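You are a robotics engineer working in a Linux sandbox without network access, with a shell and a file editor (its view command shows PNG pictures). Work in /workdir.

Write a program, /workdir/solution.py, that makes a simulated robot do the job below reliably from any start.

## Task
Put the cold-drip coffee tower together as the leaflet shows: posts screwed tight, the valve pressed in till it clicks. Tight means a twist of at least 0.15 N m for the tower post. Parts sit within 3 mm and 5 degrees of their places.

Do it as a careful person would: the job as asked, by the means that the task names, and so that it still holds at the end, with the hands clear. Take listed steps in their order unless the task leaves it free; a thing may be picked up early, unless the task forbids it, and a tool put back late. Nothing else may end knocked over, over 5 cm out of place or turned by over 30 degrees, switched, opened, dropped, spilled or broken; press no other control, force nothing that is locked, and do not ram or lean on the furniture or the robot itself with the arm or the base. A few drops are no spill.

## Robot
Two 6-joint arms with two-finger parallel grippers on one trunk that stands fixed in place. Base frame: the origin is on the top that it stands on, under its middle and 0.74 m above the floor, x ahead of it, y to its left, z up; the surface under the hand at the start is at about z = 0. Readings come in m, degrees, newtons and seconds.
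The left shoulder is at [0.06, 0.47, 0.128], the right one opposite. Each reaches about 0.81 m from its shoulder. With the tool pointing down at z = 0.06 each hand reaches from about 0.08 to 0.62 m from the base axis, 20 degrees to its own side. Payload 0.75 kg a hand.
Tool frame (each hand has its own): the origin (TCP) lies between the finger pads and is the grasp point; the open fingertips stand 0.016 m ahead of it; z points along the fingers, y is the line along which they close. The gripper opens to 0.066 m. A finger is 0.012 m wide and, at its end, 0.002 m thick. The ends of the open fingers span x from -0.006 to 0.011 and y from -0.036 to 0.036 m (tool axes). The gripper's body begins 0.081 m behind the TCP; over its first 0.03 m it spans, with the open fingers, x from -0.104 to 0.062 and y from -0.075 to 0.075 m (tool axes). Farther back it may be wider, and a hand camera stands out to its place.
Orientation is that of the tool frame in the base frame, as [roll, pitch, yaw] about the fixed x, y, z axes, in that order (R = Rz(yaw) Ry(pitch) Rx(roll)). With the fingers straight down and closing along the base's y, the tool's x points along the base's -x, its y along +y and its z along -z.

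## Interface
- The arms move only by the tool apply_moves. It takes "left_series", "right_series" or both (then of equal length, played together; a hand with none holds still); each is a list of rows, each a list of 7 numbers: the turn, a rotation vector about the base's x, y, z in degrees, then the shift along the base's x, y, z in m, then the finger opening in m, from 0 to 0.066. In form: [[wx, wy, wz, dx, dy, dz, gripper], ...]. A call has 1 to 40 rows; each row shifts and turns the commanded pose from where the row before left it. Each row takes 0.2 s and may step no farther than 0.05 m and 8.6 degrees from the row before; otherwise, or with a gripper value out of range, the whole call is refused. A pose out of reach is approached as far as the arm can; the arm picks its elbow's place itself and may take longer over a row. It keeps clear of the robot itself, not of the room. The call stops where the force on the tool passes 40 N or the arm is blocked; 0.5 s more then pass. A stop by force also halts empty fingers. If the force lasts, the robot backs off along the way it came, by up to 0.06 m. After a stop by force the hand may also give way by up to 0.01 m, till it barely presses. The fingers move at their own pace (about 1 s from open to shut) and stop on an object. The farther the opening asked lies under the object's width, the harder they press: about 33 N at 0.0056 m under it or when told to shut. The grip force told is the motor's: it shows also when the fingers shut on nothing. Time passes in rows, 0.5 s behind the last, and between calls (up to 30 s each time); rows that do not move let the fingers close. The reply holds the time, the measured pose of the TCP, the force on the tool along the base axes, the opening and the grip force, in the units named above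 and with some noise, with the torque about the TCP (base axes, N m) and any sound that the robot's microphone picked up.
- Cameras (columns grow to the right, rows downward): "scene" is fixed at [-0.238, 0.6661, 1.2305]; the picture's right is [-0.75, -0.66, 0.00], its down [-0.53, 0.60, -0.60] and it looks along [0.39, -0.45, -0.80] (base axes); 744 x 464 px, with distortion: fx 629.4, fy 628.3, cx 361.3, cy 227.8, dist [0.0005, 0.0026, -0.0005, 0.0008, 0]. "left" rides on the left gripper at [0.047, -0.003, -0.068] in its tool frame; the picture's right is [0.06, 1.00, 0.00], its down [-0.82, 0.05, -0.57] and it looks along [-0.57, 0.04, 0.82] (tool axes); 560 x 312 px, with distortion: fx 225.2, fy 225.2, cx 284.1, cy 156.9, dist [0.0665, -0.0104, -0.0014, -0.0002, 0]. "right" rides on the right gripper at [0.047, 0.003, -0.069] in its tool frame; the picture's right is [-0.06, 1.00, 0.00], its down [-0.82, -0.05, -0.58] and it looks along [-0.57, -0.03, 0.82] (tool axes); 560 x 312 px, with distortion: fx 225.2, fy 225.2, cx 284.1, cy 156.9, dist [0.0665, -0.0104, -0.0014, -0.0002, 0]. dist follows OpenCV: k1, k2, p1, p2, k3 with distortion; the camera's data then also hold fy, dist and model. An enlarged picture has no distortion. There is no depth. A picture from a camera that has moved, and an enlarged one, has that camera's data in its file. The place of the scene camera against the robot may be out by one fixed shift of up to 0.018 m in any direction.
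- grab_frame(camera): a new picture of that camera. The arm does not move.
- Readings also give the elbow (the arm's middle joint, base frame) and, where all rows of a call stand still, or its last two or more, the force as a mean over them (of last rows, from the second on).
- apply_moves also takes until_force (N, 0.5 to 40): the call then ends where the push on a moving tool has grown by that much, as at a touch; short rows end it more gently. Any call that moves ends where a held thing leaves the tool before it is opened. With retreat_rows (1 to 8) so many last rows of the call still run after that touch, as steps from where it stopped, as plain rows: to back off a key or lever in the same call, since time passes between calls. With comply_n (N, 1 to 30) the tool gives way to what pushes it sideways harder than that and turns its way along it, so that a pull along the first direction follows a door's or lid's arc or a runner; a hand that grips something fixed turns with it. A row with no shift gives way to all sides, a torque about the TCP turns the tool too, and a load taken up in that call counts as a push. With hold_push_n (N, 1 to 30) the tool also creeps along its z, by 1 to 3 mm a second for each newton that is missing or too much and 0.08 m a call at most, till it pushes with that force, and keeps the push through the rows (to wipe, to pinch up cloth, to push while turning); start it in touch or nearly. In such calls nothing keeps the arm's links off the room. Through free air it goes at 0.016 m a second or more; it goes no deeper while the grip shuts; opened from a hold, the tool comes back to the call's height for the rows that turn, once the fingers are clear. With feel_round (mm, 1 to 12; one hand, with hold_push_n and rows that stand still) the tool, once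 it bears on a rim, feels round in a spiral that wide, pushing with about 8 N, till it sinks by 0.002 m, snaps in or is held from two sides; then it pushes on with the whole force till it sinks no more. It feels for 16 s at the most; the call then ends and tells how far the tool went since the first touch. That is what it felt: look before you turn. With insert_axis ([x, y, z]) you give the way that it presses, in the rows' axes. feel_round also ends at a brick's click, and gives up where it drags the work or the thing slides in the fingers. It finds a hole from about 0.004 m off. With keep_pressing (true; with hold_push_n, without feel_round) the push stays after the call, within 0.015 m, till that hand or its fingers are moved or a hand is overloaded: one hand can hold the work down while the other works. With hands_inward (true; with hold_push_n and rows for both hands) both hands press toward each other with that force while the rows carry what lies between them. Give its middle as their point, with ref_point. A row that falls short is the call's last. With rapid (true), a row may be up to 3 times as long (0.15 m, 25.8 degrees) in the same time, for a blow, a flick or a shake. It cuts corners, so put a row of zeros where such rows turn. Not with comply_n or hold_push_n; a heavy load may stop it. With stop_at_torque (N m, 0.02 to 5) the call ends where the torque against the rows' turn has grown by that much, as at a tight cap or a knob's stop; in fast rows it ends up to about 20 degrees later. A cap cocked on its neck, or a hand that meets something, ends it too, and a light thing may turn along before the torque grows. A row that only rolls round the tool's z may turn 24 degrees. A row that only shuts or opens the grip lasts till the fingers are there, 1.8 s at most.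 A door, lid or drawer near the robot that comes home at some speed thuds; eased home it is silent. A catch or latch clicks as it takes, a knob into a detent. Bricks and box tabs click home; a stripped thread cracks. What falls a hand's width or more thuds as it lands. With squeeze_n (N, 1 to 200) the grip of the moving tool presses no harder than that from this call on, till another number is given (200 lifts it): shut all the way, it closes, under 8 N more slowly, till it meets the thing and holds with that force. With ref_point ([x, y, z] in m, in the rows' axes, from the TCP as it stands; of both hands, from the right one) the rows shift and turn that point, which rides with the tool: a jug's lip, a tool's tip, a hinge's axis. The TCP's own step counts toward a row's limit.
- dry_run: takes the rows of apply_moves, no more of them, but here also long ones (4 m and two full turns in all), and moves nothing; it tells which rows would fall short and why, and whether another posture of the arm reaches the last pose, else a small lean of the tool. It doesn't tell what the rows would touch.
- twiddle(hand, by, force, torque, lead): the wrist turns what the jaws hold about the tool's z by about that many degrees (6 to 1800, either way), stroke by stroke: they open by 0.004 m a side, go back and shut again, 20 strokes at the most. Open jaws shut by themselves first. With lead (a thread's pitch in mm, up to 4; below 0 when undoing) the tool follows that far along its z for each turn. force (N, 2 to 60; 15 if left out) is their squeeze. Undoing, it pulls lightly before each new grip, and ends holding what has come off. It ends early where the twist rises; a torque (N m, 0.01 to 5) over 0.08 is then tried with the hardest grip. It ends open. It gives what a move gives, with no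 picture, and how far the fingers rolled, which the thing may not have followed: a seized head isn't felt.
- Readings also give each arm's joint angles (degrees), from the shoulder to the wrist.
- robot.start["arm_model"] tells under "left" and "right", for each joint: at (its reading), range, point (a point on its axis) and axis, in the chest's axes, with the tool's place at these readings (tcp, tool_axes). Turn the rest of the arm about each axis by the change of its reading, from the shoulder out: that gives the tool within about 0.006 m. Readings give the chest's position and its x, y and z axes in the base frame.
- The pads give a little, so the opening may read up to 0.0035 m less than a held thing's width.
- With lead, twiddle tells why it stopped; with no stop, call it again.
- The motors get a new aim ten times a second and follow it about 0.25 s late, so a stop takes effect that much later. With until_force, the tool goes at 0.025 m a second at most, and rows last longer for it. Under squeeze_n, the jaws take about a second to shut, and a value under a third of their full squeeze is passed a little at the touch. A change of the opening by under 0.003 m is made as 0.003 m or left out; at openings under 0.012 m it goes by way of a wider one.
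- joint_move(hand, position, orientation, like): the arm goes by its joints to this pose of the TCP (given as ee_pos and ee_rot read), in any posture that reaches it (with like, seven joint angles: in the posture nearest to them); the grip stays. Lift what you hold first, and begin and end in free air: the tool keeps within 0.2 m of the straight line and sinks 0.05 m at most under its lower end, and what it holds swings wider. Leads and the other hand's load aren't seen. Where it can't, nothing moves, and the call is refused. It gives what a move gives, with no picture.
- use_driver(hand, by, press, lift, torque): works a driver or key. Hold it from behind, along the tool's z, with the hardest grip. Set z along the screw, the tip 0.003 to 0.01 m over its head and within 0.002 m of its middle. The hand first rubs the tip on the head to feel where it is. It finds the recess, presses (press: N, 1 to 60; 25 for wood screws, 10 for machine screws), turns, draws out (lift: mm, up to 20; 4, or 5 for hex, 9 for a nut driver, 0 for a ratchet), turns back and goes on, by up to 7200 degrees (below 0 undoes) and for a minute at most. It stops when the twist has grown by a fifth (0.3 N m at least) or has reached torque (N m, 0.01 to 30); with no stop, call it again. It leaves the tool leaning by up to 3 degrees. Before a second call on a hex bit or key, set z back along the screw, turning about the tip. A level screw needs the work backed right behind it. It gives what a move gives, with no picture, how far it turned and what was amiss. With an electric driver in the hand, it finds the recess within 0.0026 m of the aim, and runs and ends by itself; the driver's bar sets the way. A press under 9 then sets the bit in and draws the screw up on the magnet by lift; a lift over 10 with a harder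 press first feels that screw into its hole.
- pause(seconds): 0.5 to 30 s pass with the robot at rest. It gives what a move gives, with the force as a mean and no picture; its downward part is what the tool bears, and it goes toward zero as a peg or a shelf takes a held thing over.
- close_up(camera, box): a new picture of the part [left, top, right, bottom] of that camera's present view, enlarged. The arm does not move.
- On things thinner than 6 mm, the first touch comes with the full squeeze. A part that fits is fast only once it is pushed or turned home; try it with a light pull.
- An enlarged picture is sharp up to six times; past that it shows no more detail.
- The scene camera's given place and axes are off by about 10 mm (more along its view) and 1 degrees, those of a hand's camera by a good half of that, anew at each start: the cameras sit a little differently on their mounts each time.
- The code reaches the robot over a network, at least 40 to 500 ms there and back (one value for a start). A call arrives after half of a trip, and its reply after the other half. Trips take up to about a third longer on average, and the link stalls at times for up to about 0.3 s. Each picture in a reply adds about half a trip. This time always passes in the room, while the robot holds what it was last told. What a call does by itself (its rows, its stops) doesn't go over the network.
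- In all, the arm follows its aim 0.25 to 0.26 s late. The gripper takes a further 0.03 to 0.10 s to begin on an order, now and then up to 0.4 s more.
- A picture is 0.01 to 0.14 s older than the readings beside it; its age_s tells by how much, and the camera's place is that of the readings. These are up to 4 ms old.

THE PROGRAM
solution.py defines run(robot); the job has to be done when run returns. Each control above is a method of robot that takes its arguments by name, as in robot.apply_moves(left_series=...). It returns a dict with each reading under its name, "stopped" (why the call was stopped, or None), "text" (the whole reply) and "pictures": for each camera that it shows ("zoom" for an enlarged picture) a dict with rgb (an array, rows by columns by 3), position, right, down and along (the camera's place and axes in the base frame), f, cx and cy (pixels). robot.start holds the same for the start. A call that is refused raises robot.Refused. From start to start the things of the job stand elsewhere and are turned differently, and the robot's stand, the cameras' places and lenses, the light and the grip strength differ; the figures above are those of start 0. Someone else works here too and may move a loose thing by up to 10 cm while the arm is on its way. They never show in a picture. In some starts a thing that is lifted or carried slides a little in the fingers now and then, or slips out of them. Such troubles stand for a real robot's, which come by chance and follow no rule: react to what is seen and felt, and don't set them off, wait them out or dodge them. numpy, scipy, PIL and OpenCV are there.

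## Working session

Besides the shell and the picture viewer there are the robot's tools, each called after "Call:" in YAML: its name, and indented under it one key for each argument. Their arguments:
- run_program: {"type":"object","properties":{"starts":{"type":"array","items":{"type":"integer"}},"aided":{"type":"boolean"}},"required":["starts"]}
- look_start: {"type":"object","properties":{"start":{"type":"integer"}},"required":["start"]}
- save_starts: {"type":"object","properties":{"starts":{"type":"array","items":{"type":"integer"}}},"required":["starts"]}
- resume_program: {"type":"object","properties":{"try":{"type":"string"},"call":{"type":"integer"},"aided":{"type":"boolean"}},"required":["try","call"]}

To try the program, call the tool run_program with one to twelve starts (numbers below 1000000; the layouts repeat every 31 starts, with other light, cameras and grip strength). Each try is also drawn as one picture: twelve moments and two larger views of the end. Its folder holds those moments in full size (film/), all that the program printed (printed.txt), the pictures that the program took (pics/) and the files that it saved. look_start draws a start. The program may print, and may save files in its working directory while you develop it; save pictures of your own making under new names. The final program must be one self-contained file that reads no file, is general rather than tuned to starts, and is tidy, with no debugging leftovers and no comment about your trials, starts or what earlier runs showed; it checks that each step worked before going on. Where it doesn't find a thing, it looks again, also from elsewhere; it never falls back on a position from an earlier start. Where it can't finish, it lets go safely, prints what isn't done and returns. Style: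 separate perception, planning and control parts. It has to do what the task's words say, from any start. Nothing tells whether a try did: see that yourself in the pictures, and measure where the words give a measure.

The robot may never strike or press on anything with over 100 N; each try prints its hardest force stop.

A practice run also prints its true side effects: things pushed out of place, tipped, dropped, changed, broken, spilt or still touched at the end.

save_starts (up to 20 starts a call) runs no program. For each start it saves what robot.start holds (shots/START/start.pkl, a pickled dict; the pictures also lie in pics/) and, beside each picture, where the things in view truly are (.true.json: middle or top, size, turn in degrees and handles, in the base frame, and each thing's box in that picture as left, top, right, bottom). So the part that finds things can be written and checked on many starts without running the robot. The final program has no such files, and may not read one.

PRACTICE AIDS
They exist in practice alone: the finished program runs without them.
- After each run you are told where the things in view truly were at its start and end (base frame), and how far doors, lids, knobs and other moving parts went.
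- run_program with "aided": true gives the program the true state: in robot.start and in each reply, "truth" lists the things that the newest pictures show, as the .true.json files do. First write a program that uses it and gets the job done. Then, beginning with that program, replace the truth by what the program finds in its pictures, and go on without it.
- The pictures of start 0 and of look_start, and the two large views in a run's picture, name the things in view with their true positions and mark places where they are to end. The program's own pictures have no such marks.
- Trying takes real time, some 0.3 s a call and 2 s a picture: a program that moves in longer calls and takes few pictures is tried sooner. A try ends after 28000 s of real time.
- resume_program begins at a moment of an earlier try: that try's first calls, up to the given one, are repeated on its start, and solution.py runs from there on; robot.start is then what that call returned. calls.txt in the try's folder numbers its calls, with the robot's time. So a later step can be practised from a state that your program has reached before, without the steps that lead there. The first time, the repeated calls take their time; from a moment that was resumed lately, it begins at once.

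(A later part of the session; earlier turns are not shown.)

Call:
run_program:
  starts: [4]
  aided: true

```text
start 4: the program ran to its end; ended at 70 s after 38 calls; force stops 0; side effects: none; picture: runs/010_start4/film.png
truly, at the start (base frame, m): coffee tower base middle [0.322, 0.084, 0.073], turned -85.0 degrees; coffee carafe middle [0.123, 0.08, 0.036], turned 162.0 degrees; carafe funnel middle [0.126, 0.264, 0.01], turned -168.0 degrees; dark tower shelf middle [0.244, 0.329, 0.016], turned 84.0 degrees; pale tower shelf middle [0.376, 0.393, 0.018], turned -89.0 degrees; grounds cup middle [0.45, 0.076, 0.037], turned 176.0 degrees; filter stone middle [0.187, -0.202, 0.022], turned -49.0 degrees; sprinkler dish middle [0.24, -0.414, 0.01], turned -82.0 degrees; water flask middle [0.162, -0.05, 0.04], turned -112.0 degrees; flask lid middle [0.395, -0.377, 0.014], turned 139.0 degrees; tower post middle [0.331, -0.052, 0.05], turned -128.0 degrees; tower post middle [0.255, -0.099, 0.05], turned -127.0 degrees; tower post middle [0.123, -0.261, 0.05], turned -111.0 degrees; drip valve middle [0.497, -0.004, 0.02], turned -131.0 degrees; leaflet middle [0.604, 0.34, 0.133], turned -90.0 degrees
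truly, at the end (base frame, m): coffee tower base middle [0.322, 0.084, 0.073], turned -85.0 degrees; coffee carafe middle [0.123, 0.08, 0.036], turned 162.0 degrees; carafe funnel middle [0.126, 0.264, 0.01], turned -168.0 degrees; dark tower shelf middle [0.244, 0.329, 0.016], turned 84.0 degrees; pale tower shelf middle [0.376, 0.393, 0.018], turned -89.0 degrees; grounds cup middle [0.45, 0.076, 0.037], turned 176.0 degrees; filter stone middle [0.187, -0.202, 0.022], turned -49.0 degrees; sprinkler dish middle [0.24, -0.414, 0.01], turned -82.0 degrees; water flask middle [0.162, -0.05, 0.04], turned -112.0 degrees; flask lid middle [0.395, -0.377, 0.014], turned 139.0 degrees; tower post middle [0.331, -0.052, 0.05], turned -128.0 degrees; tower post middle [0.255, -0.099, 0.05], turned -127.0 degrees; tower post middle [0.123, -0.261, 0.05], turned -111.0 degrees; drip valve middle [0.497, -0.004, 0.02], turned -131.0 degrees; leaflet middle [0.604, 0.34, 0.133], turned -90.0 degrees
left [-0.35 -0.5   0.14  0.22 -0.33 -0.36] [ 0.2 -0.8  1.6] 6.7
right [ 0.49 -0.42 -0.17 -0.65  0.19  0.92] [-0.1  0.3  2.4] 12.7
tiles [2 2] [ 0.         63.02724271] [736.31982197 464.        ]
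left [ 0.03  0.34  0.14 -0.11  0.22  0.2 ] [ 0.1 -0.3 -2. ] 16.2
left [ 0.38 -0.23 -0.26 -0.01  0.29  0.18] [0.1 1.9 2.2] 18.7
left [-0.07  0.12  0.41  0.11 -0.34 -0.14] [ 0.3 -0.8 -2.5] 21.4
left [ 0.29  0.16 -0.05 -0.35 -0.11  0.39] [ 0.6 -0.7 -0.2] 23.7
left [-0.07 -0.29  0.03  0.15  0.03 -0.23] [-0.5  0.7  1.4] 27.9
left [-0.08  0.1  -0.27 -0.01  0.2   0.01] [-0.2 -0.6  0.9] 34.9
left [-0.2   0.19  0.01  0.11 -0.1  -0.23] [-0.5 -1.2 -1.4] 39.1
left [-0.22 -1.09  0.14  0.04  0.55 -0.2 ] [-2.6 -0.7  1.9] 43.5
right [-0.33  0.51 -0.09  0.56 -0.31 -0.58] [ 2.9  0.9 -1.4] 46.2
right [-0.19  0.33 -0.15  0.12  0.22 -0.26] [ 0.7  0.2 -0.5] 48.8
right [-0.43 -0.25  0.65  0.02 -0.4  -0.33] [ 1.5 -0.9 -2.3] 51.4
right [ 0.04 -0.2  -0.17  0.09  0.17  0.01] [-0.9 -0.4  2.3] 53.9
right [ 0.23 -0.31  0.52 -0.21 -0.33  0.18] [-1.7  0.3 -0.4] 56.5
right [ 0.16  0.29  0.01  0.48 -0.08  0.2 ] [-2.6  1.6 -3.3] 60.7
right [-0.14 -0.01 -0.36 -0.36  0.37 -0.44] [ 1.9 -1.8  1.9] 63.3
right [-1.17 -0.53 -0.08  1.1  -0.28 -1.39] [ 0.3 -1.9  3.2] 69.7
```

```bash
cd /workdir && sed -i 's/; print(h,np.round((a.q-path.*$//' dev/s1.py && cat src/00_head.py src/10_solids.py src/20_arm_model.py src/70_control.py dev/s1.py > solution.py && cat > tmp/l.py <<'E'
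import pickle,cv2,numpy as np
D=pickle.load(open('runs/010_start4/log.pkl','rb')); L=D['log']; c=D['start']['pictures']['scene']
print({k:v for k,v in c.items() if k!='rgb'})
for l in L[:2]+L[4:5]: print(l['box'],{k:v for k,v in l['pic'].items() if k!='rgb'},l['pic']['rgb'].shape)
print({k:v for k,v in D['start']['pictures']['left'].items() if k!='rgb'})
T=[l['pic'] for l in L if l['tag']=='tile']; f=T[0]['f']
x0=min(-t['cx'] for t in T); y0=min(-t['cy'] for t in T); W=int(max(t['rgb'].shape[1]-t['cx'] for t in T)-x0); H=int(max(t['rgb'].shape[0]-t['cy'] for t in T)-y0)
im=np.zeros((H,W,3),np.uint8)
for t in T:
    k=f/t['f']; cv2.warpAffine(t['rgb'],np.array([[k,0,-x0-k*t['cx']],[0,k,-y0-k*t['cy']]]),(W,H),im,cv2.INTER_LINEAR,cv2.BORDER_TRANSPARENT)
V=[cv2.resize(l['pic']['rgb'],(373,208),interpolation=cv2.INTER_AREA) for l in L if l['tag']!='tile']; V+=[V[0]*0]*(16-len(V))
S=np.vstack([np.hstack(V[i:i+4]) for i in range(0,16,4)]); im=np.pad(im,((0,0),(0,max(0,S.shape[1]-W)),(0,0)))[:,:S.shape[1]]
cv2.imwrite('tmp/a.png',np.vstack([im,S])[:,:,::-1])
E
python3 tmp/l.py
```

```text
{'position': array([-0.1887,  0.7438,  0.6949]), 'right': array([-0.7511, -0.6601,  0.    ]), 'down': array([-0.3704,  0.4214, -0.8278]), 'along': array([ 0.5465, -0.6218, -0.5611]), 'f': 604.1, 'cx': 361.3, 'cy': 227.8, 'fy': 603.0, 'dist': array([ 0.0005,  0.0026, -0.0005,  0.0008,  0.    ]), 'model': 'radial', 'age_s': 0.036}
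[np.float64(0.0), np.float64(63.027242710642014), np.float64(372.15991098531475), np.float64(296.6323484864297)] {'position': array([-0.1887,  0.7438,  0.6949]), 'right': array([-0.7511, -0.6601,  0.    ]), 'down': array([-0.3704,  0.4214, -0.8278]), 'along': array([ 0.5465, -0.6218, -0.5611]), 'f': 1194.5, 'cx': 719.0, 'cy': 326.3, 'age_s': 0.037} (462, 744, 3)
[np.float64(0.0), np.float64(230.39489422421232), np.float64(372.15991098531475), np.float64(464.0)] {'position': array([-0.1887,  0.7438,  0.6949]), 'right': array([-0.7511, -0.6601,  0.    ]), 'down': array([-0.3704,  0.4214, -0.8278]), 'along': array([ 0.5465, -0.6218, -0.5611]), 'f': 1189.0, 'cx': 717.4, 'cy': -4.5, 'age_s': 0.04} (462, 744, 3)
[0, 0, 560, 312] {'position': array([0.2284, 0.4519, 0.3821]), 'right': array([ 0.0334,  0.9995, -0.0042]), 'down': array([ 0.7939, -0.024 ,  0.6075]), 'along': array([ 0.6071, -0.0236, -0.7943]), 'f': 231.4, 'cx': 282.4, 'cy': 156.3, 'age_s': 0.02} (312, 560, 3)
{'position': array([0.2942, 0.0928, 0.3276]), 'right': array([-0.0577,  0.9983,  0.0115]), 'down': array([0.8212, 0.0409, 0.5692]), 'along': array([ 0.5677,  0.0423, -0.8222]), 'f': 225.2, 'cx': 284.1, 'cy': 156.9, 'fy': 225.2, 'dist': array([ 0.0665, -0.0104, -0.0014, -0.0002,  0.    ]), 'model': 'radial', 'age_s': 0.045}
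```

View /workdir/tmp/a.png

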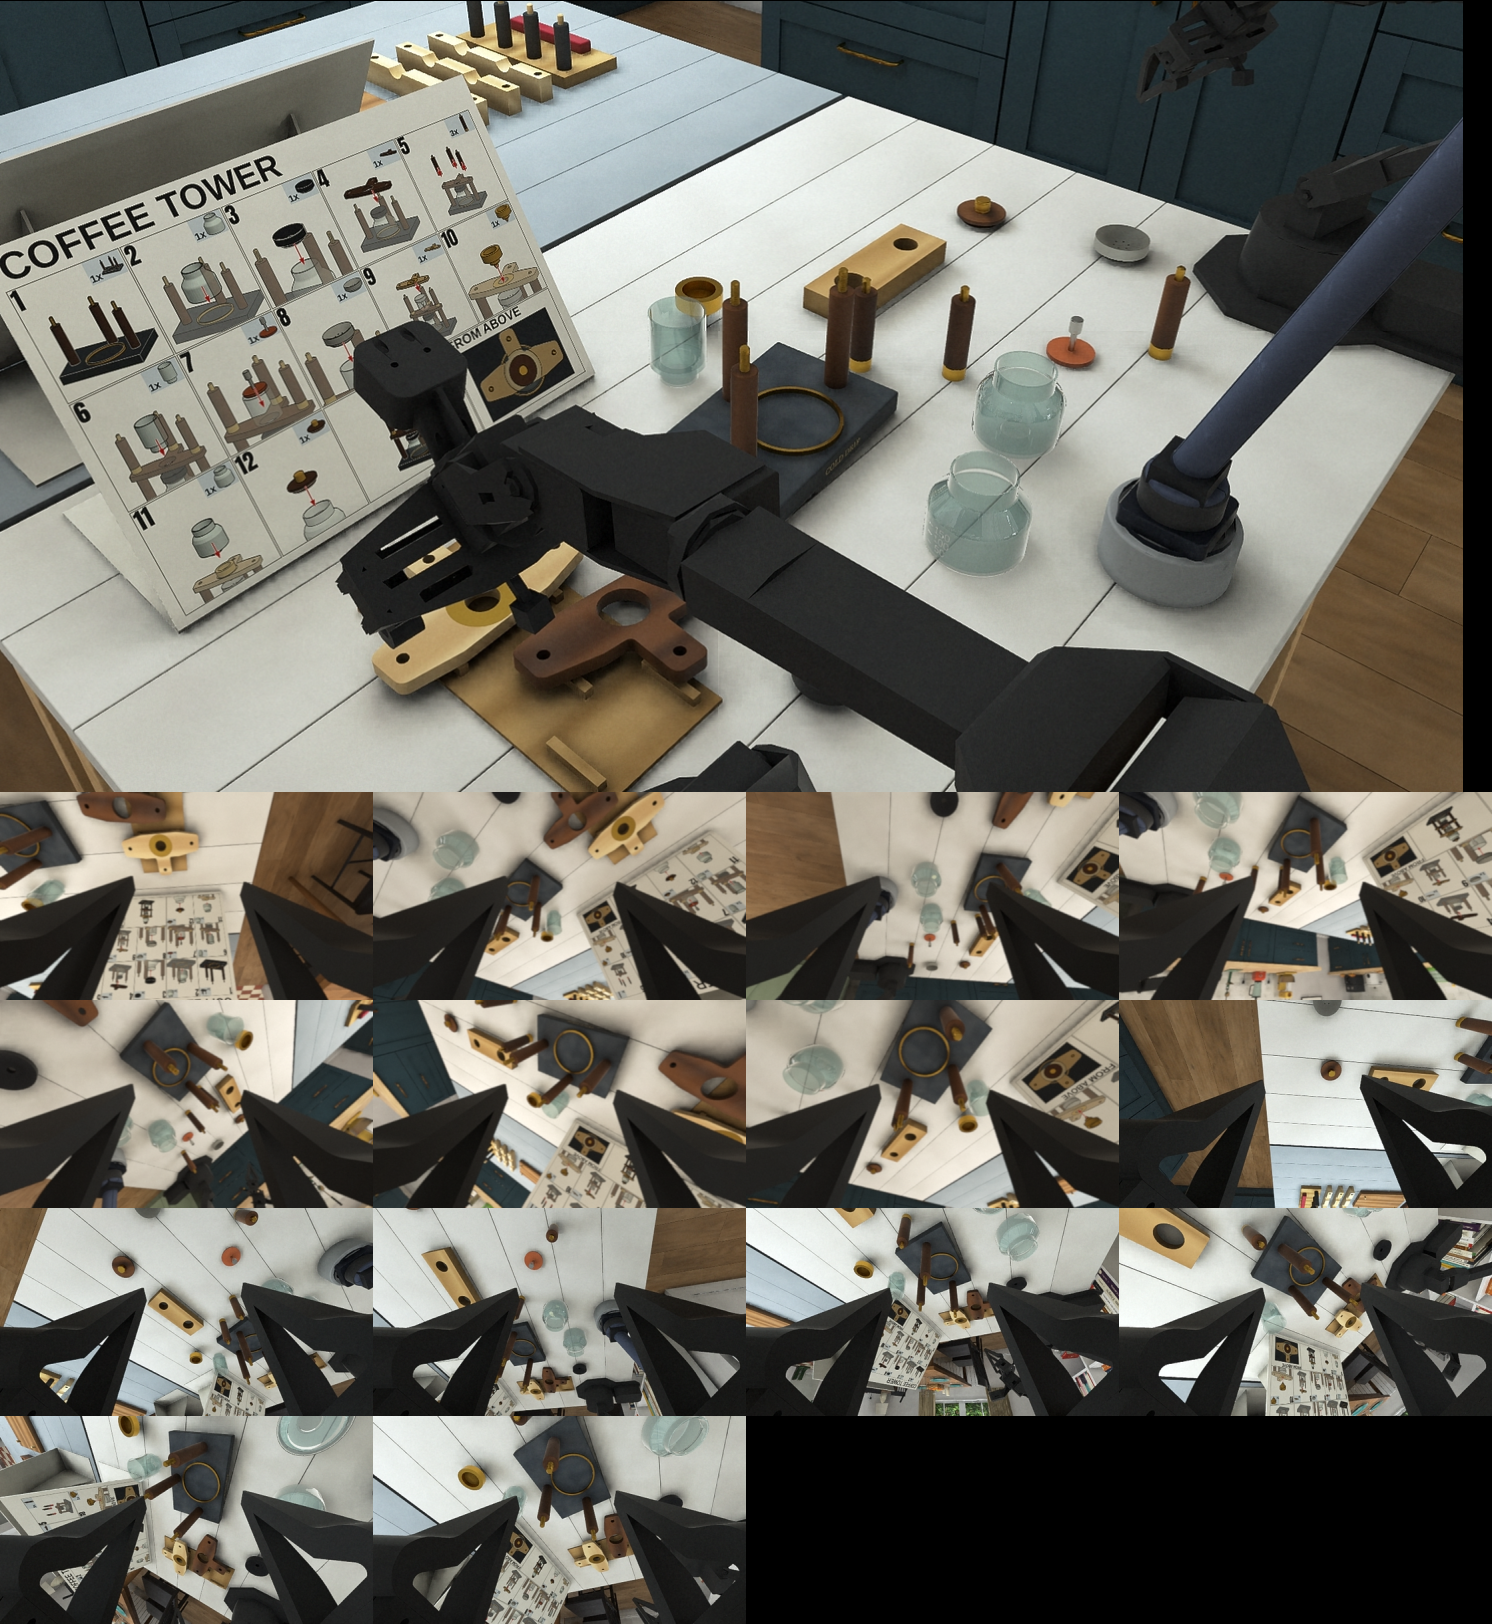

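Call:
run_program:
  starts: [0,2,5,6,8,10,11,16]
  aided: true

```text
start 0: the program ran to its end; ended at 78 s after 40 calls; force stops 0; side effects: none; picture: runs/011_start0/film.png
truly, at the start (base frame, m): coffee tower base middle [0.187, -0.078, 0.073], turned 87.0 degrees; coffee carafe middle [0.338, 0.053, 0.036], turned 118.0 degrees; carafe funnel middle [0.009, 0.15, 0.01], turned -9.0 degrees; dark tower shelf middle [0.23, 0.29, 0.018], turned -90.0 degrees; pale tower shelf middle [0.368, 0.373, 0.015], turned 77.0 degrees; grounds cup middle [0.511, -0.364, 0.037], turned -118.0 degrees; filter stone middle [0.259, -0.37, 0.022], turned -27.0 degrees; sprinkler dish middle [0.423, -0.497, 0.01], turned -168.0 degrees; water flask middle [0.219, -0.476, 0.04], turned -95.0 degrees; flask lid middle [0.509, -0.139, 0.014], turned 76.0 degrees; tower post middle [0.105, -0.206, 0.05], turned -84.0 degrees; tower post middle [0.284, -0.24, 0.05], turned -70.0 degrees; tower post middle [0.164, -0.241, 0.05], turned -111.0 degrees; drip valve middle [0.403, -0.062, 0.02], turned 23.0 degrees; leaflet middle [0.556, 0.289, 0.133], turned -91.0 degrees
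truly, at the end (base frame, m): coffee tower base middle [0.187, -0.078, 0.073], turned 87.0 degrees; coffee carafe middle [0.338, 0.053, 0.036], turned 118.0 degrees; carafe funnel middle [0.009, 0.15, 0.01], turned -9.0 degrees; dark tower shelf middle [0.23, 0.29, 0.018], turned -90.0 degrees; pale tower shelf middle [0.368, 0.373, 0.015], turned 77.0 degrees; grounds cup middle [0.511, -0.364, 0.037], turned -118.0 degrees; filter stone middle [0.259, -0.37, 0.022], turned -27.0 degrees; sprinkler dish middle [0.423, -0.497, 0.01], turned -168.0 degrees; water flask middle [0.219, -0.476, 0.04], turned -95.0 degrees; flask lid middle [0.509, -0.139, 0.014], turned 76.0 degrees; tower post middle [0.105, -0.206, 0.05], turned -84.0 degrees; tower post middle [0.284, -0.24, 0.05], turned -70.0 degrees; tower post middle [0.164, -0.241, 0.05], turned -111.0 degrees; drip valve middle [0.403, -0.062, 0.02], turned 23.0 degrees; leaflet middle [0.556, 0.289, 0.133], turned -91.0 degrees
tiles [2 3] [47.4944211 13.6886563] [637.59784651 464.        ]

start 2: the program ran to its end; ended at 74 s after 38 calls; force stops 0; side effects: none; picture: runs/011_start2/film.png
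truly, at the start (base frame, m): coffee tower base middle [0.231, 0.121, 0.073], turned -15.0 degrees; coffee carafe middle [0.423, 0.159, 0.036], turned -18.0 degrees; carafe funnel middle [0.191, -0.125, 0.01], turned 72.0 degrees; dark tower shelf middle [0.249, 0.33, 0.015], turned -48.0 degrees; pale tower shelf middle [0.444, 0.386, 0.016], turned 104.0 degrees; grounds cup middle [0.493, -0.346, 0.037], turned -32.0 degrees; filter stone middle [0.536, -0.027, 0.022], turned 91.0 degrees; sprinkler dish middle [0.169, -0.273, 0.01], turned 37.0 degrees; water flask middle [0.524, -0.197, 0.042], turned -120.0 degrees; flask lid middle [0.383, -0.498, 0.014], turned 112.0 degrees; tower post middle [0.367, -0.228, 0.05], turned -59.0 degrees; tower post middle [0.252, -0.214, 0.05], turned -53.0 degrees; tower post middle [0.309, -0.379, 0.05], turned -109.0 degrees; drip valve middle [0.39, 0.033, 0.02], turned 139.0 degrees; leaflet middle [0.64, 0.338, 0.133], turned -90.0 degrees
truly, at the end (base frame, m): coffee tower base middle [0.231, 0.121, 0.073], turned -15.0 degrees; coffee carafe middle [0.423, 0.159, 0.036], turned -18.0 degrees; carafe funnel middle [0.191, -0.125, 0.01], turned 72.0 degrees; dark tower shelf middle [0.249, 0.33, 0.015], turned -48.0 degrees; pale tower shelf middle [0.444, 0.386, 0.016], turned 104.0 degrees; grounds cup middle [0.493, -0.346, 0.037], turned -32.0 degrees; filter stone middle [0.536, -0.027, 0.022], turned 91.0 degrees; sprinkler dish middle [0.169, -0.273, 0.01], turned 37.0 degrees; water flask middle [0.524, -0.197, 0.042], turned -120.0 degrees; flask lid middle [0.383, -0.498, 0.014], turned 112.0 degrees; tower post middle [0.367, -0.228, 0.05], turned -59.0 degrees; tower post middle [0.252, -0.214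, 0.05], turned -53.0 degrees; tower post middle [0.309, -0.379, 0.05], turned -109.0 degrees; drip valve middle [0.39, 0.033, 0.02], turned 139.0 degrees
tiles [2 2] [82.62511315 47.67285596] [613.16744257 464.        ]

start 5: the program ran to its end; ended at 68 s after 38 calls; force stops 0; side effects: none; picture: runs/011_start5/film.png
truly, at the start (base frame, m): coffee tower base middle [0.19, -0.032, 0.073], turned 98.0 degrees; coffee carafe middle [0.458, 0.058, 0.036], turned 143.0 degrees; carafe funnel middle [0.381, 0.182, 0.01], turned -166.0 degrees; dark tower shelf middle [0.119, 0.232, 0.006], turned 141.0 degrees; pale tower shelf middle [0.448, 0.348, 0.018], turned -108.0 degrees; grounds cup middle [0.464, -0.051, 0.037], turned 62.0 degrees; filter stone middle [0.533, -0.421, 0.022], turned 89.0 degrees; sprinkler dish middle [0.318, -0.183, 0.01], turned 5.0 degrees; water flask middle [0.523, -0.16, 0.042], turned -28.0 degrees; flask lid middle [0.18, -0.29, 0.014], turned -94.0 degrees; tower post middle [0.325, -0.079, 0.05], turned -66.0 degrees; tower post middle [0.218, -0.168, 0.05], turned -104.0 degrees; tower post middle [0.363, -0.317, 0.05], turned -116.0 degrees; drip valve middle [0.404, -0.191, 0.015], turned -100.0 degrees; leaflet middle [0.655, 0.327, 0.133], turned -90.0 degrees
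truly, at the end (base frame, m): coffee tower base middle [0.19, -0.032, 0.073], turned 98.0 degrees; coffee carafe middle [0.458, 0.058, 0.036], turned 143.0 degrees; carafe funnel middle [0.381, 0.182, 0.01], turned -166.0 degrees; dark tower shelf middle [0.119, 0.232, 0.006], turned 141.0 degrees; pale tower shelf middle [0.448, 0.348, 0.018], turned -108.0 degrees; grounds cup middle [0.464, -0.051, 0.037], turned 62.0 degrees; filter stone middle [0.533, -0.421, 0.022], turned 89.0 degrees; sprinkler dish middle [0.318, -0.183, 0.01], turned 5.0 degrees; water flask middle [0.523, -0.16, 0.042], turned -28.0 degrees; flask lid middle [0.18, -0.29, 0.014], turned -94.0 degrees; tower post middle [0.325, -0.079, 0.05], turned -66.0 degrees; tower post middle [0.218, -0.168, 0.05], turned -104.0 degrees; tower post middle [0.363, -0.317, 0.05], turned -116.0 degrees; drip valve middle [0.404, -0.191, 0.015], turned -100.0 degrees
tiles [2 2] [51.51196172 65.09202617] [590.05828048 464.        ]

start 6: the program ran to its end; ended at 88 s after 39 calls; force stops 0; side effects: none; picture: runs/011_start6/film.png
truly, at the start (base frame, m): coffee tower base middle [0.329, 0.038, 0.073], turned -91.0 degrees; coffee carafe middle [0.465, 0.171, 0.036], turned -22.0 degrees; carafe funnel middle [0.443, 0.281, 0.01], turned -81.0 degrees; dark tower shelf middle [0.249, 0.239, 0.006], turned -171.0 degrees; pale tower shelf middle [0.435, 0.48, 0.014], turned -116.0 degrees; grounds cup middle [0.533, 0.023, 0.037], turned -176.0 degrees; filter stone middle [0.17, -0.016, 0.022], turned 86.0 degrees; sprinkler dish middle [0.574, -0.206, 0.01], turned 10.0 degrees; water flask middle [0.383, -0.15, 0.04], turned -139.0 degrees; flask lid middle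 [0.539, -0.312, 0.014], turned -139.0 degrees; tower post middle [0.282, -0.149, 0.05], turned -117.0 degrees; tower post middle [0.274, -0.223, 0.05], turned -115.0 degrees; drip valve middle [0.438, -0.413, 0.02], turned 27.0 degrees
truly, at the end (base frame, m): coffee tower base middle [0.329, 0.038, 0.073], turned -91.0 degrees; coffee carafe middle [0.465, 0.171, 0.036], turned -22.0 degrees; carafe funnel middle [0.443, 0.281, 0.01], turned -81.0 degrees; dark tower shelf middle [0.249, 0.239, 0.006], turned -171.0 degrees; pale tower shelf middle [0.435, 0.48, 0.014], turned -116.0 degrees; grounds cup middle [0.533, 0.023, 0.037], turned -176.0 degrees; filter stone middle [0.17, -0.016, 0.022], turned 86.0 degrees; sprinkler dish middle [0.574, -0.206, 0.01], turned 10.0 degrees; water flask middle [0.383, -0.15, 0.04], turned -139.0 degrees; flask lid middle [0.539, -0.312, 0.014], turned -139.0 degrees; tower post middle [0.282, -0.149, 0.05], turned -117.0 degrees; tower post middle [0.124, -0.12, 0.05], turned -101.0 degrees; tower post middle [0.274, -0.223, 0.05], turned -115.0 degrees; drip valve middle [0.438, -0.413, 0.02], turned 27.0 degrees
tiles [2 2] [54.14790299 69.04080839] [570.9914059 464.       ]

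start 8: the program ran to its end; ended at 87 s after 40 calls; force stops 0; side effects: none; picture: runs/011_start8/film.png
truly, at the start (base frame, m): coffee tower base middle [0.316, -0.045, 0.073], turned -101.0 degrees; coffee carafe middle [0.306, 0.176, 0.036], turned -122.0 degrees; carafe funnel middle [0.149, 0.001, 0.01], turned -101.0 degrees; dark tower shelf middle [0.246, 0.425, 0.013], turned 27.0 degrees; pale tower shelf middle [0.42, 0.34, 0.018], turned -90.0 degrees; grounds cup middle [0.063, -0.092, 0.037], turned -111.0 degrees; filter stone middle [0.669, -0.129, 0.022], turned -121.0 degrees; sprinkler dish middle [0.343, -0.445, 0.01], turned -98.0 degrees; water flask middle [0.524, -0.032, 0.04], turned 2.0 degrees; flask lid middle [0.475, -0.481, 0.014], turned 56.0 degrees; tower post middle [0.151, -0.091, 0.05], turned -65.0 degrees; tower post middle [0.201, -0.133, 0.05], turned -65.0 degrees; tower post middle [0.215, -0.347, 0.05], turned -67.0 degrees; drip valve middle [0.587, -0.354, 0.02], turned -96.0 degrees; leaflet middle [0.605, 0.247, 0.133], turned -88.0 degrees
truly, at the end (base frame, m): coffee tower base middle [0.316, -0.045, 0.073], turned -101.0 degrees; coffee carafe middle [0.306, 0.176, 0.036], turned -122.0 degrees; carafe funnel middle [0.149, 0.001, 0.01], turned -101.0 degrees; dark tower shelf middle [0.246, 0.425, 0.013], turned 27.0 degrees; pale tower shelf middle [0.42, 0.34, 0.018], turned -90.0 degrees; grounds cup middle [0.063, -0.092, 0.037], turned -111.0 degrees; filter stone middle [0.669, -0.129, 0.022], turned -121.0 degrees; sprinkler dish middle [0.343, -0.445, 0.01], turned -98.0 degrees; water flask middle [0.524, -0.032, 0.04], turned 2.0 degrees; flask lid middle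 [0.475, -0.481, 0.014], turned 56.0 degrees; tower post middle [0.151, -0.091, 0.05], turned -65.0 degrees; tower post middle [0.201, -0.133, 0.05], turned -65.0 degrees; tower post middle [0.215, -0.347, 0.05], turned -67.0 degrees; drip valve middle [0.587, -0.354, 0.02], turned -96.0 degrees; leaflet middle [0.605, 0.247, 0.133], turned -88.0 degrees
tiles [2 3] [115.16045076  48.24795732] [581.57760846 464.        ]

start 10: the program ran to its end; ended at 71 s after 38 calls; force stops 0; side effects: none; picture: runs/011_start10/film.png
truly, at the start (base frame, m): coffee tower base middle [0.218, 0.029, 0.073], turned -82.0 degrees; coffee carafe middle [0.438, 0.162, 0.036], turned 8.0 degrees; carafe funnel middle [0.326, 0.208, 0.01], turned -45.0 degrees; dark tower shelf middle [0.175, 0.266, 0.006], turned 127.0 degrees; pale tower shelf middle [0.288, 0.486, 0.014], turned 54.0 degrees; grounds cup middle [0.365, -0.064, 0.037], turned 57.0 degrees; filter stone middle [0.459, -0.406, 0.022], turned -130.0 degrees; sprinkler dish middle [0.145, -0.2, 0.01], turned 26.0 degrees; water flask middle [0.55, 0.054, 0.04], turned -86.0 degrees; flask lid middle [0.291, -0.313, 0.014], turned 176.0 degrees; tower post middle [0.365, -0.192, 0.05], turned -61.0 degrees; tower post middle [0.336, -0.137, 0.05], turned -61.0 degrees; tower post middle [0.272, -0.23, 0.05], turned -76.0 degrees; drip valve middle [0.66, -0.241, 0.02], turned -122.0 degrees; leaflet middle [0.654, 0.34, 0.133], turned -90.0 degrees
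truly, at the end (base frame, m): coffee tower base middle [0.218, 0.029, 0.073], turned -82.0 degrees; coffee carafe middle [0.438, 0.162, 0.036], turned 8.0 degrees; carafe funnel middle [0.326, 0.208, 0.01], turned -45.0 degrees; dark tower shelf middle [0.175, 0.266, 0.006], turned 127.0 degrees; pale tower shelf middle [0.288, 0.486, 0.014], turned 54.0 degrees; grounds cup middle [0.365, -0.064, 0.037], turned 57.0 degrees; filter stone middle [0.459, -0.406, 0.022], turned -130.0 degrees; sprinkler dish middle [0.145, -0.2, 0.01], turned 26.0 degrees; water flask middle [0.55, 0.054, 0.04], turned -86.0 degrees; flask lid middle [0.291, -0.313, 0.014], turned 176.0 degrees; tower post middle [0.365, -0.192, 0.05], turned -61.0 degrees; tower post middle [0.336, -0.137, 0.05], turned -61.0 degrees; tower post middle [0.272, -0.23, 0.05], turned -76.0 degrees; drip valve middle [0.66, -0.241, 0.02], turned -122.0 degrees; leaflet middle [0.654, 0.34, 0.133], turned -90.0 degrees
tiles [2 2] [85.0461655  35.06468057] [744. 464.]

start 11: the program ran to its end; ended at 100 s after 40 calls; force stops 0; side effects: none; picture: runs/011_start11/film.png
truly, at the start (base frame, m): coffee tower base middle [0.154, 0.021, 0.073], turned -82.0 degrees; coffee carafe middle [0.313, 0.228, 0.036], turned 163.0 degrees; carafe funnel middle [0.307, 0.081, 0.01], turned -157.0 degrees; dark tower shelf middle [0.033, 0.228, 0.006], turned -19.0 degrees; pale tower shelf middle [0.338, 0.449, 0.017], turned -119.0 degrees; grounds cup middle [0.123, -0.186, 0.037], turned -121.0 degrees; filter stone middle [0.415, 0.046, 0.022], turned -108.0 degrees; sprinkler dish middle [0.281, -0.25, 0.01], turned -76.0 degrees; water flask middle [0.343, -0.119,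 0.042], turned -144.0 degrees; flask lid middle [0.439, -0.344, 0.014], turned 152.0 degrees; tower post middle [0.226, -0.142, 0.05], turned -119.0 degrees; tower post middle [0.277, -0.178, 0.05], turned -92.0 degrees; tower post middle [0.215, -0.204, 0.05], turned -86.0 degrees; drip valve middle [0.487, -0.199, 0.02], turned -82.0 degrees; leaflet middle [0.592, 0.331, 0.133], turned -90.0 degrees
truly, at the end (base frame, m): coffee tower base middle [0.154, 0.021, 0.073], turned -82.0 degrees; coffee carafe middle [0.313, 0.228, 0.036], turned 163.0 degrees; carafe funnel middle [0.307, 0.081, 0.01], turned -157.0 degrees; dark tower shelf middle [0.033, 0.228, 0.006], turned -19.0 degrees; pale tower shelf middle [0.338, 0.449, 0.017], turned -119.0 degrees; grounds cup middle [0.123, -0.186, 0.037], turned -121.0 degrees; filter stone middle [0.415, 0.046, 0.022], turned -108.0 degrees; sprinkler dish middle [0.281, -0.25, 0.01], turned -76.0 degrees; water flask middle [0.343, -0.119, 0.042], turned -144.0 degrees; flask lid middle [0.439, -0.344, 0.014], turned 152.0 degrees; tower post middle [0.226, -0.142, 0.05], turned -119.0 degrees; tower post middle [0.277, -0.178, 0.05], turned -92.0 degrees; tower post middle [0.215, -0.204, 0.05], turned -86.0 degrees; book middle [-0.418, 0.712, 0.177], turned 90.0 degrees; book middle [-0.416, 0.746, 0.194], turned 90.0 degrees
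tiles [2 2] [ 0.         34.99589661] [623.19392778 464.        ]

start 16: the program ran to its end; ended at 67 s after 40 calls; force stops 0; side effects: none; picture: runs/011_start16/film.png
truly, at the start (base frame, m): coffee tower base middle [0.311, -0.05, 0.073], turned -87.0 degrees; coffee carafe middle [0.158, 0.12, 0.036], turned -49.0 degrees; carafe funnel middle [0.13, -0.02, 0.01], turned -128.0 degrees; dark tower shelf middle [0.177, 0.31, 0.015], turned -170.0 degrees; pale tower shelf middle [0.37, 0.29, 0.018], turned -90.0 degrees; grounds cup middle [0.311, -0.256, 0.037], turned -10.0 degrees; filter stone middle [0.45, -0.532, 0.022], turned -10.0 degrees; sprinkler dish middle [0.073, -0.277, 0.01], turned -106.0 degrees; water flask middle [0.456, -0.167, 0.042], turned -64.0 degrees; flask lid middle [0.301, -0.388, 0.014], turned 117.0 degrees; tower post middle [0.108, -0.121, 0.05], turned -66.0 degrees; tower post middle [0.155, -0.237, 0.05], turned -120.0 degrees; tower post middle [0.198, -0.297, 0.05], turned -86.0 degrees; drip valve middle [0.535, -0.325, 0.02], turned 19.0 degrees; leaflet middle [0.55, 0.199, 0.133], turned -87.0 degrees
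truly, at the end (base frame, m): coffee tower base middle [0.311, -0.05, 0.073], turned -87.0 degrees; coffee carafe middle [0.158, 0.12, 0.036], turned -49.0 degrees; carafe funnel middle [0.13, -0.02, 0.01], turned -128.0 degrees; dark tower shelf middle [0.177, 0.31, 0.015], turned -170.0 degrees; pale tower shelf middle [0.37, 0.29, 0.018], turned -90.0 degrees; grounds cup middle [0.311, -0.256, 0.037], turned -10.0 degrees; filter stone middle [0.45, -0.532, 0.022], turned -10.0 degrees; sprinkler dish middle [0.073, -0.277, 0.01], turned -106.0 degrees; water flask middle [0.456, -0.167, 0.042], turned -64.0 degrees; flask lid middle [0.301, -0.388, 0.014], turned 117.0 degrees; tower post middle [0.108, -0.121, 0.05], turned -66.0 degrees; tower post middle [0.155, -0.237, 0.05], turned -120.0 degrees; tower post middle [0.198, -0.297, 0.05], turned -86.0 degrees; drip valve middle [0.535, -0.325, 0.02], turned 19.0 degrees; leaflet middle [0.55, 0.199, 0.133], turned -87.0 degrees
tiles [2 3] [14.54674897  8.58416414] [597.81601785 464.        ]
```

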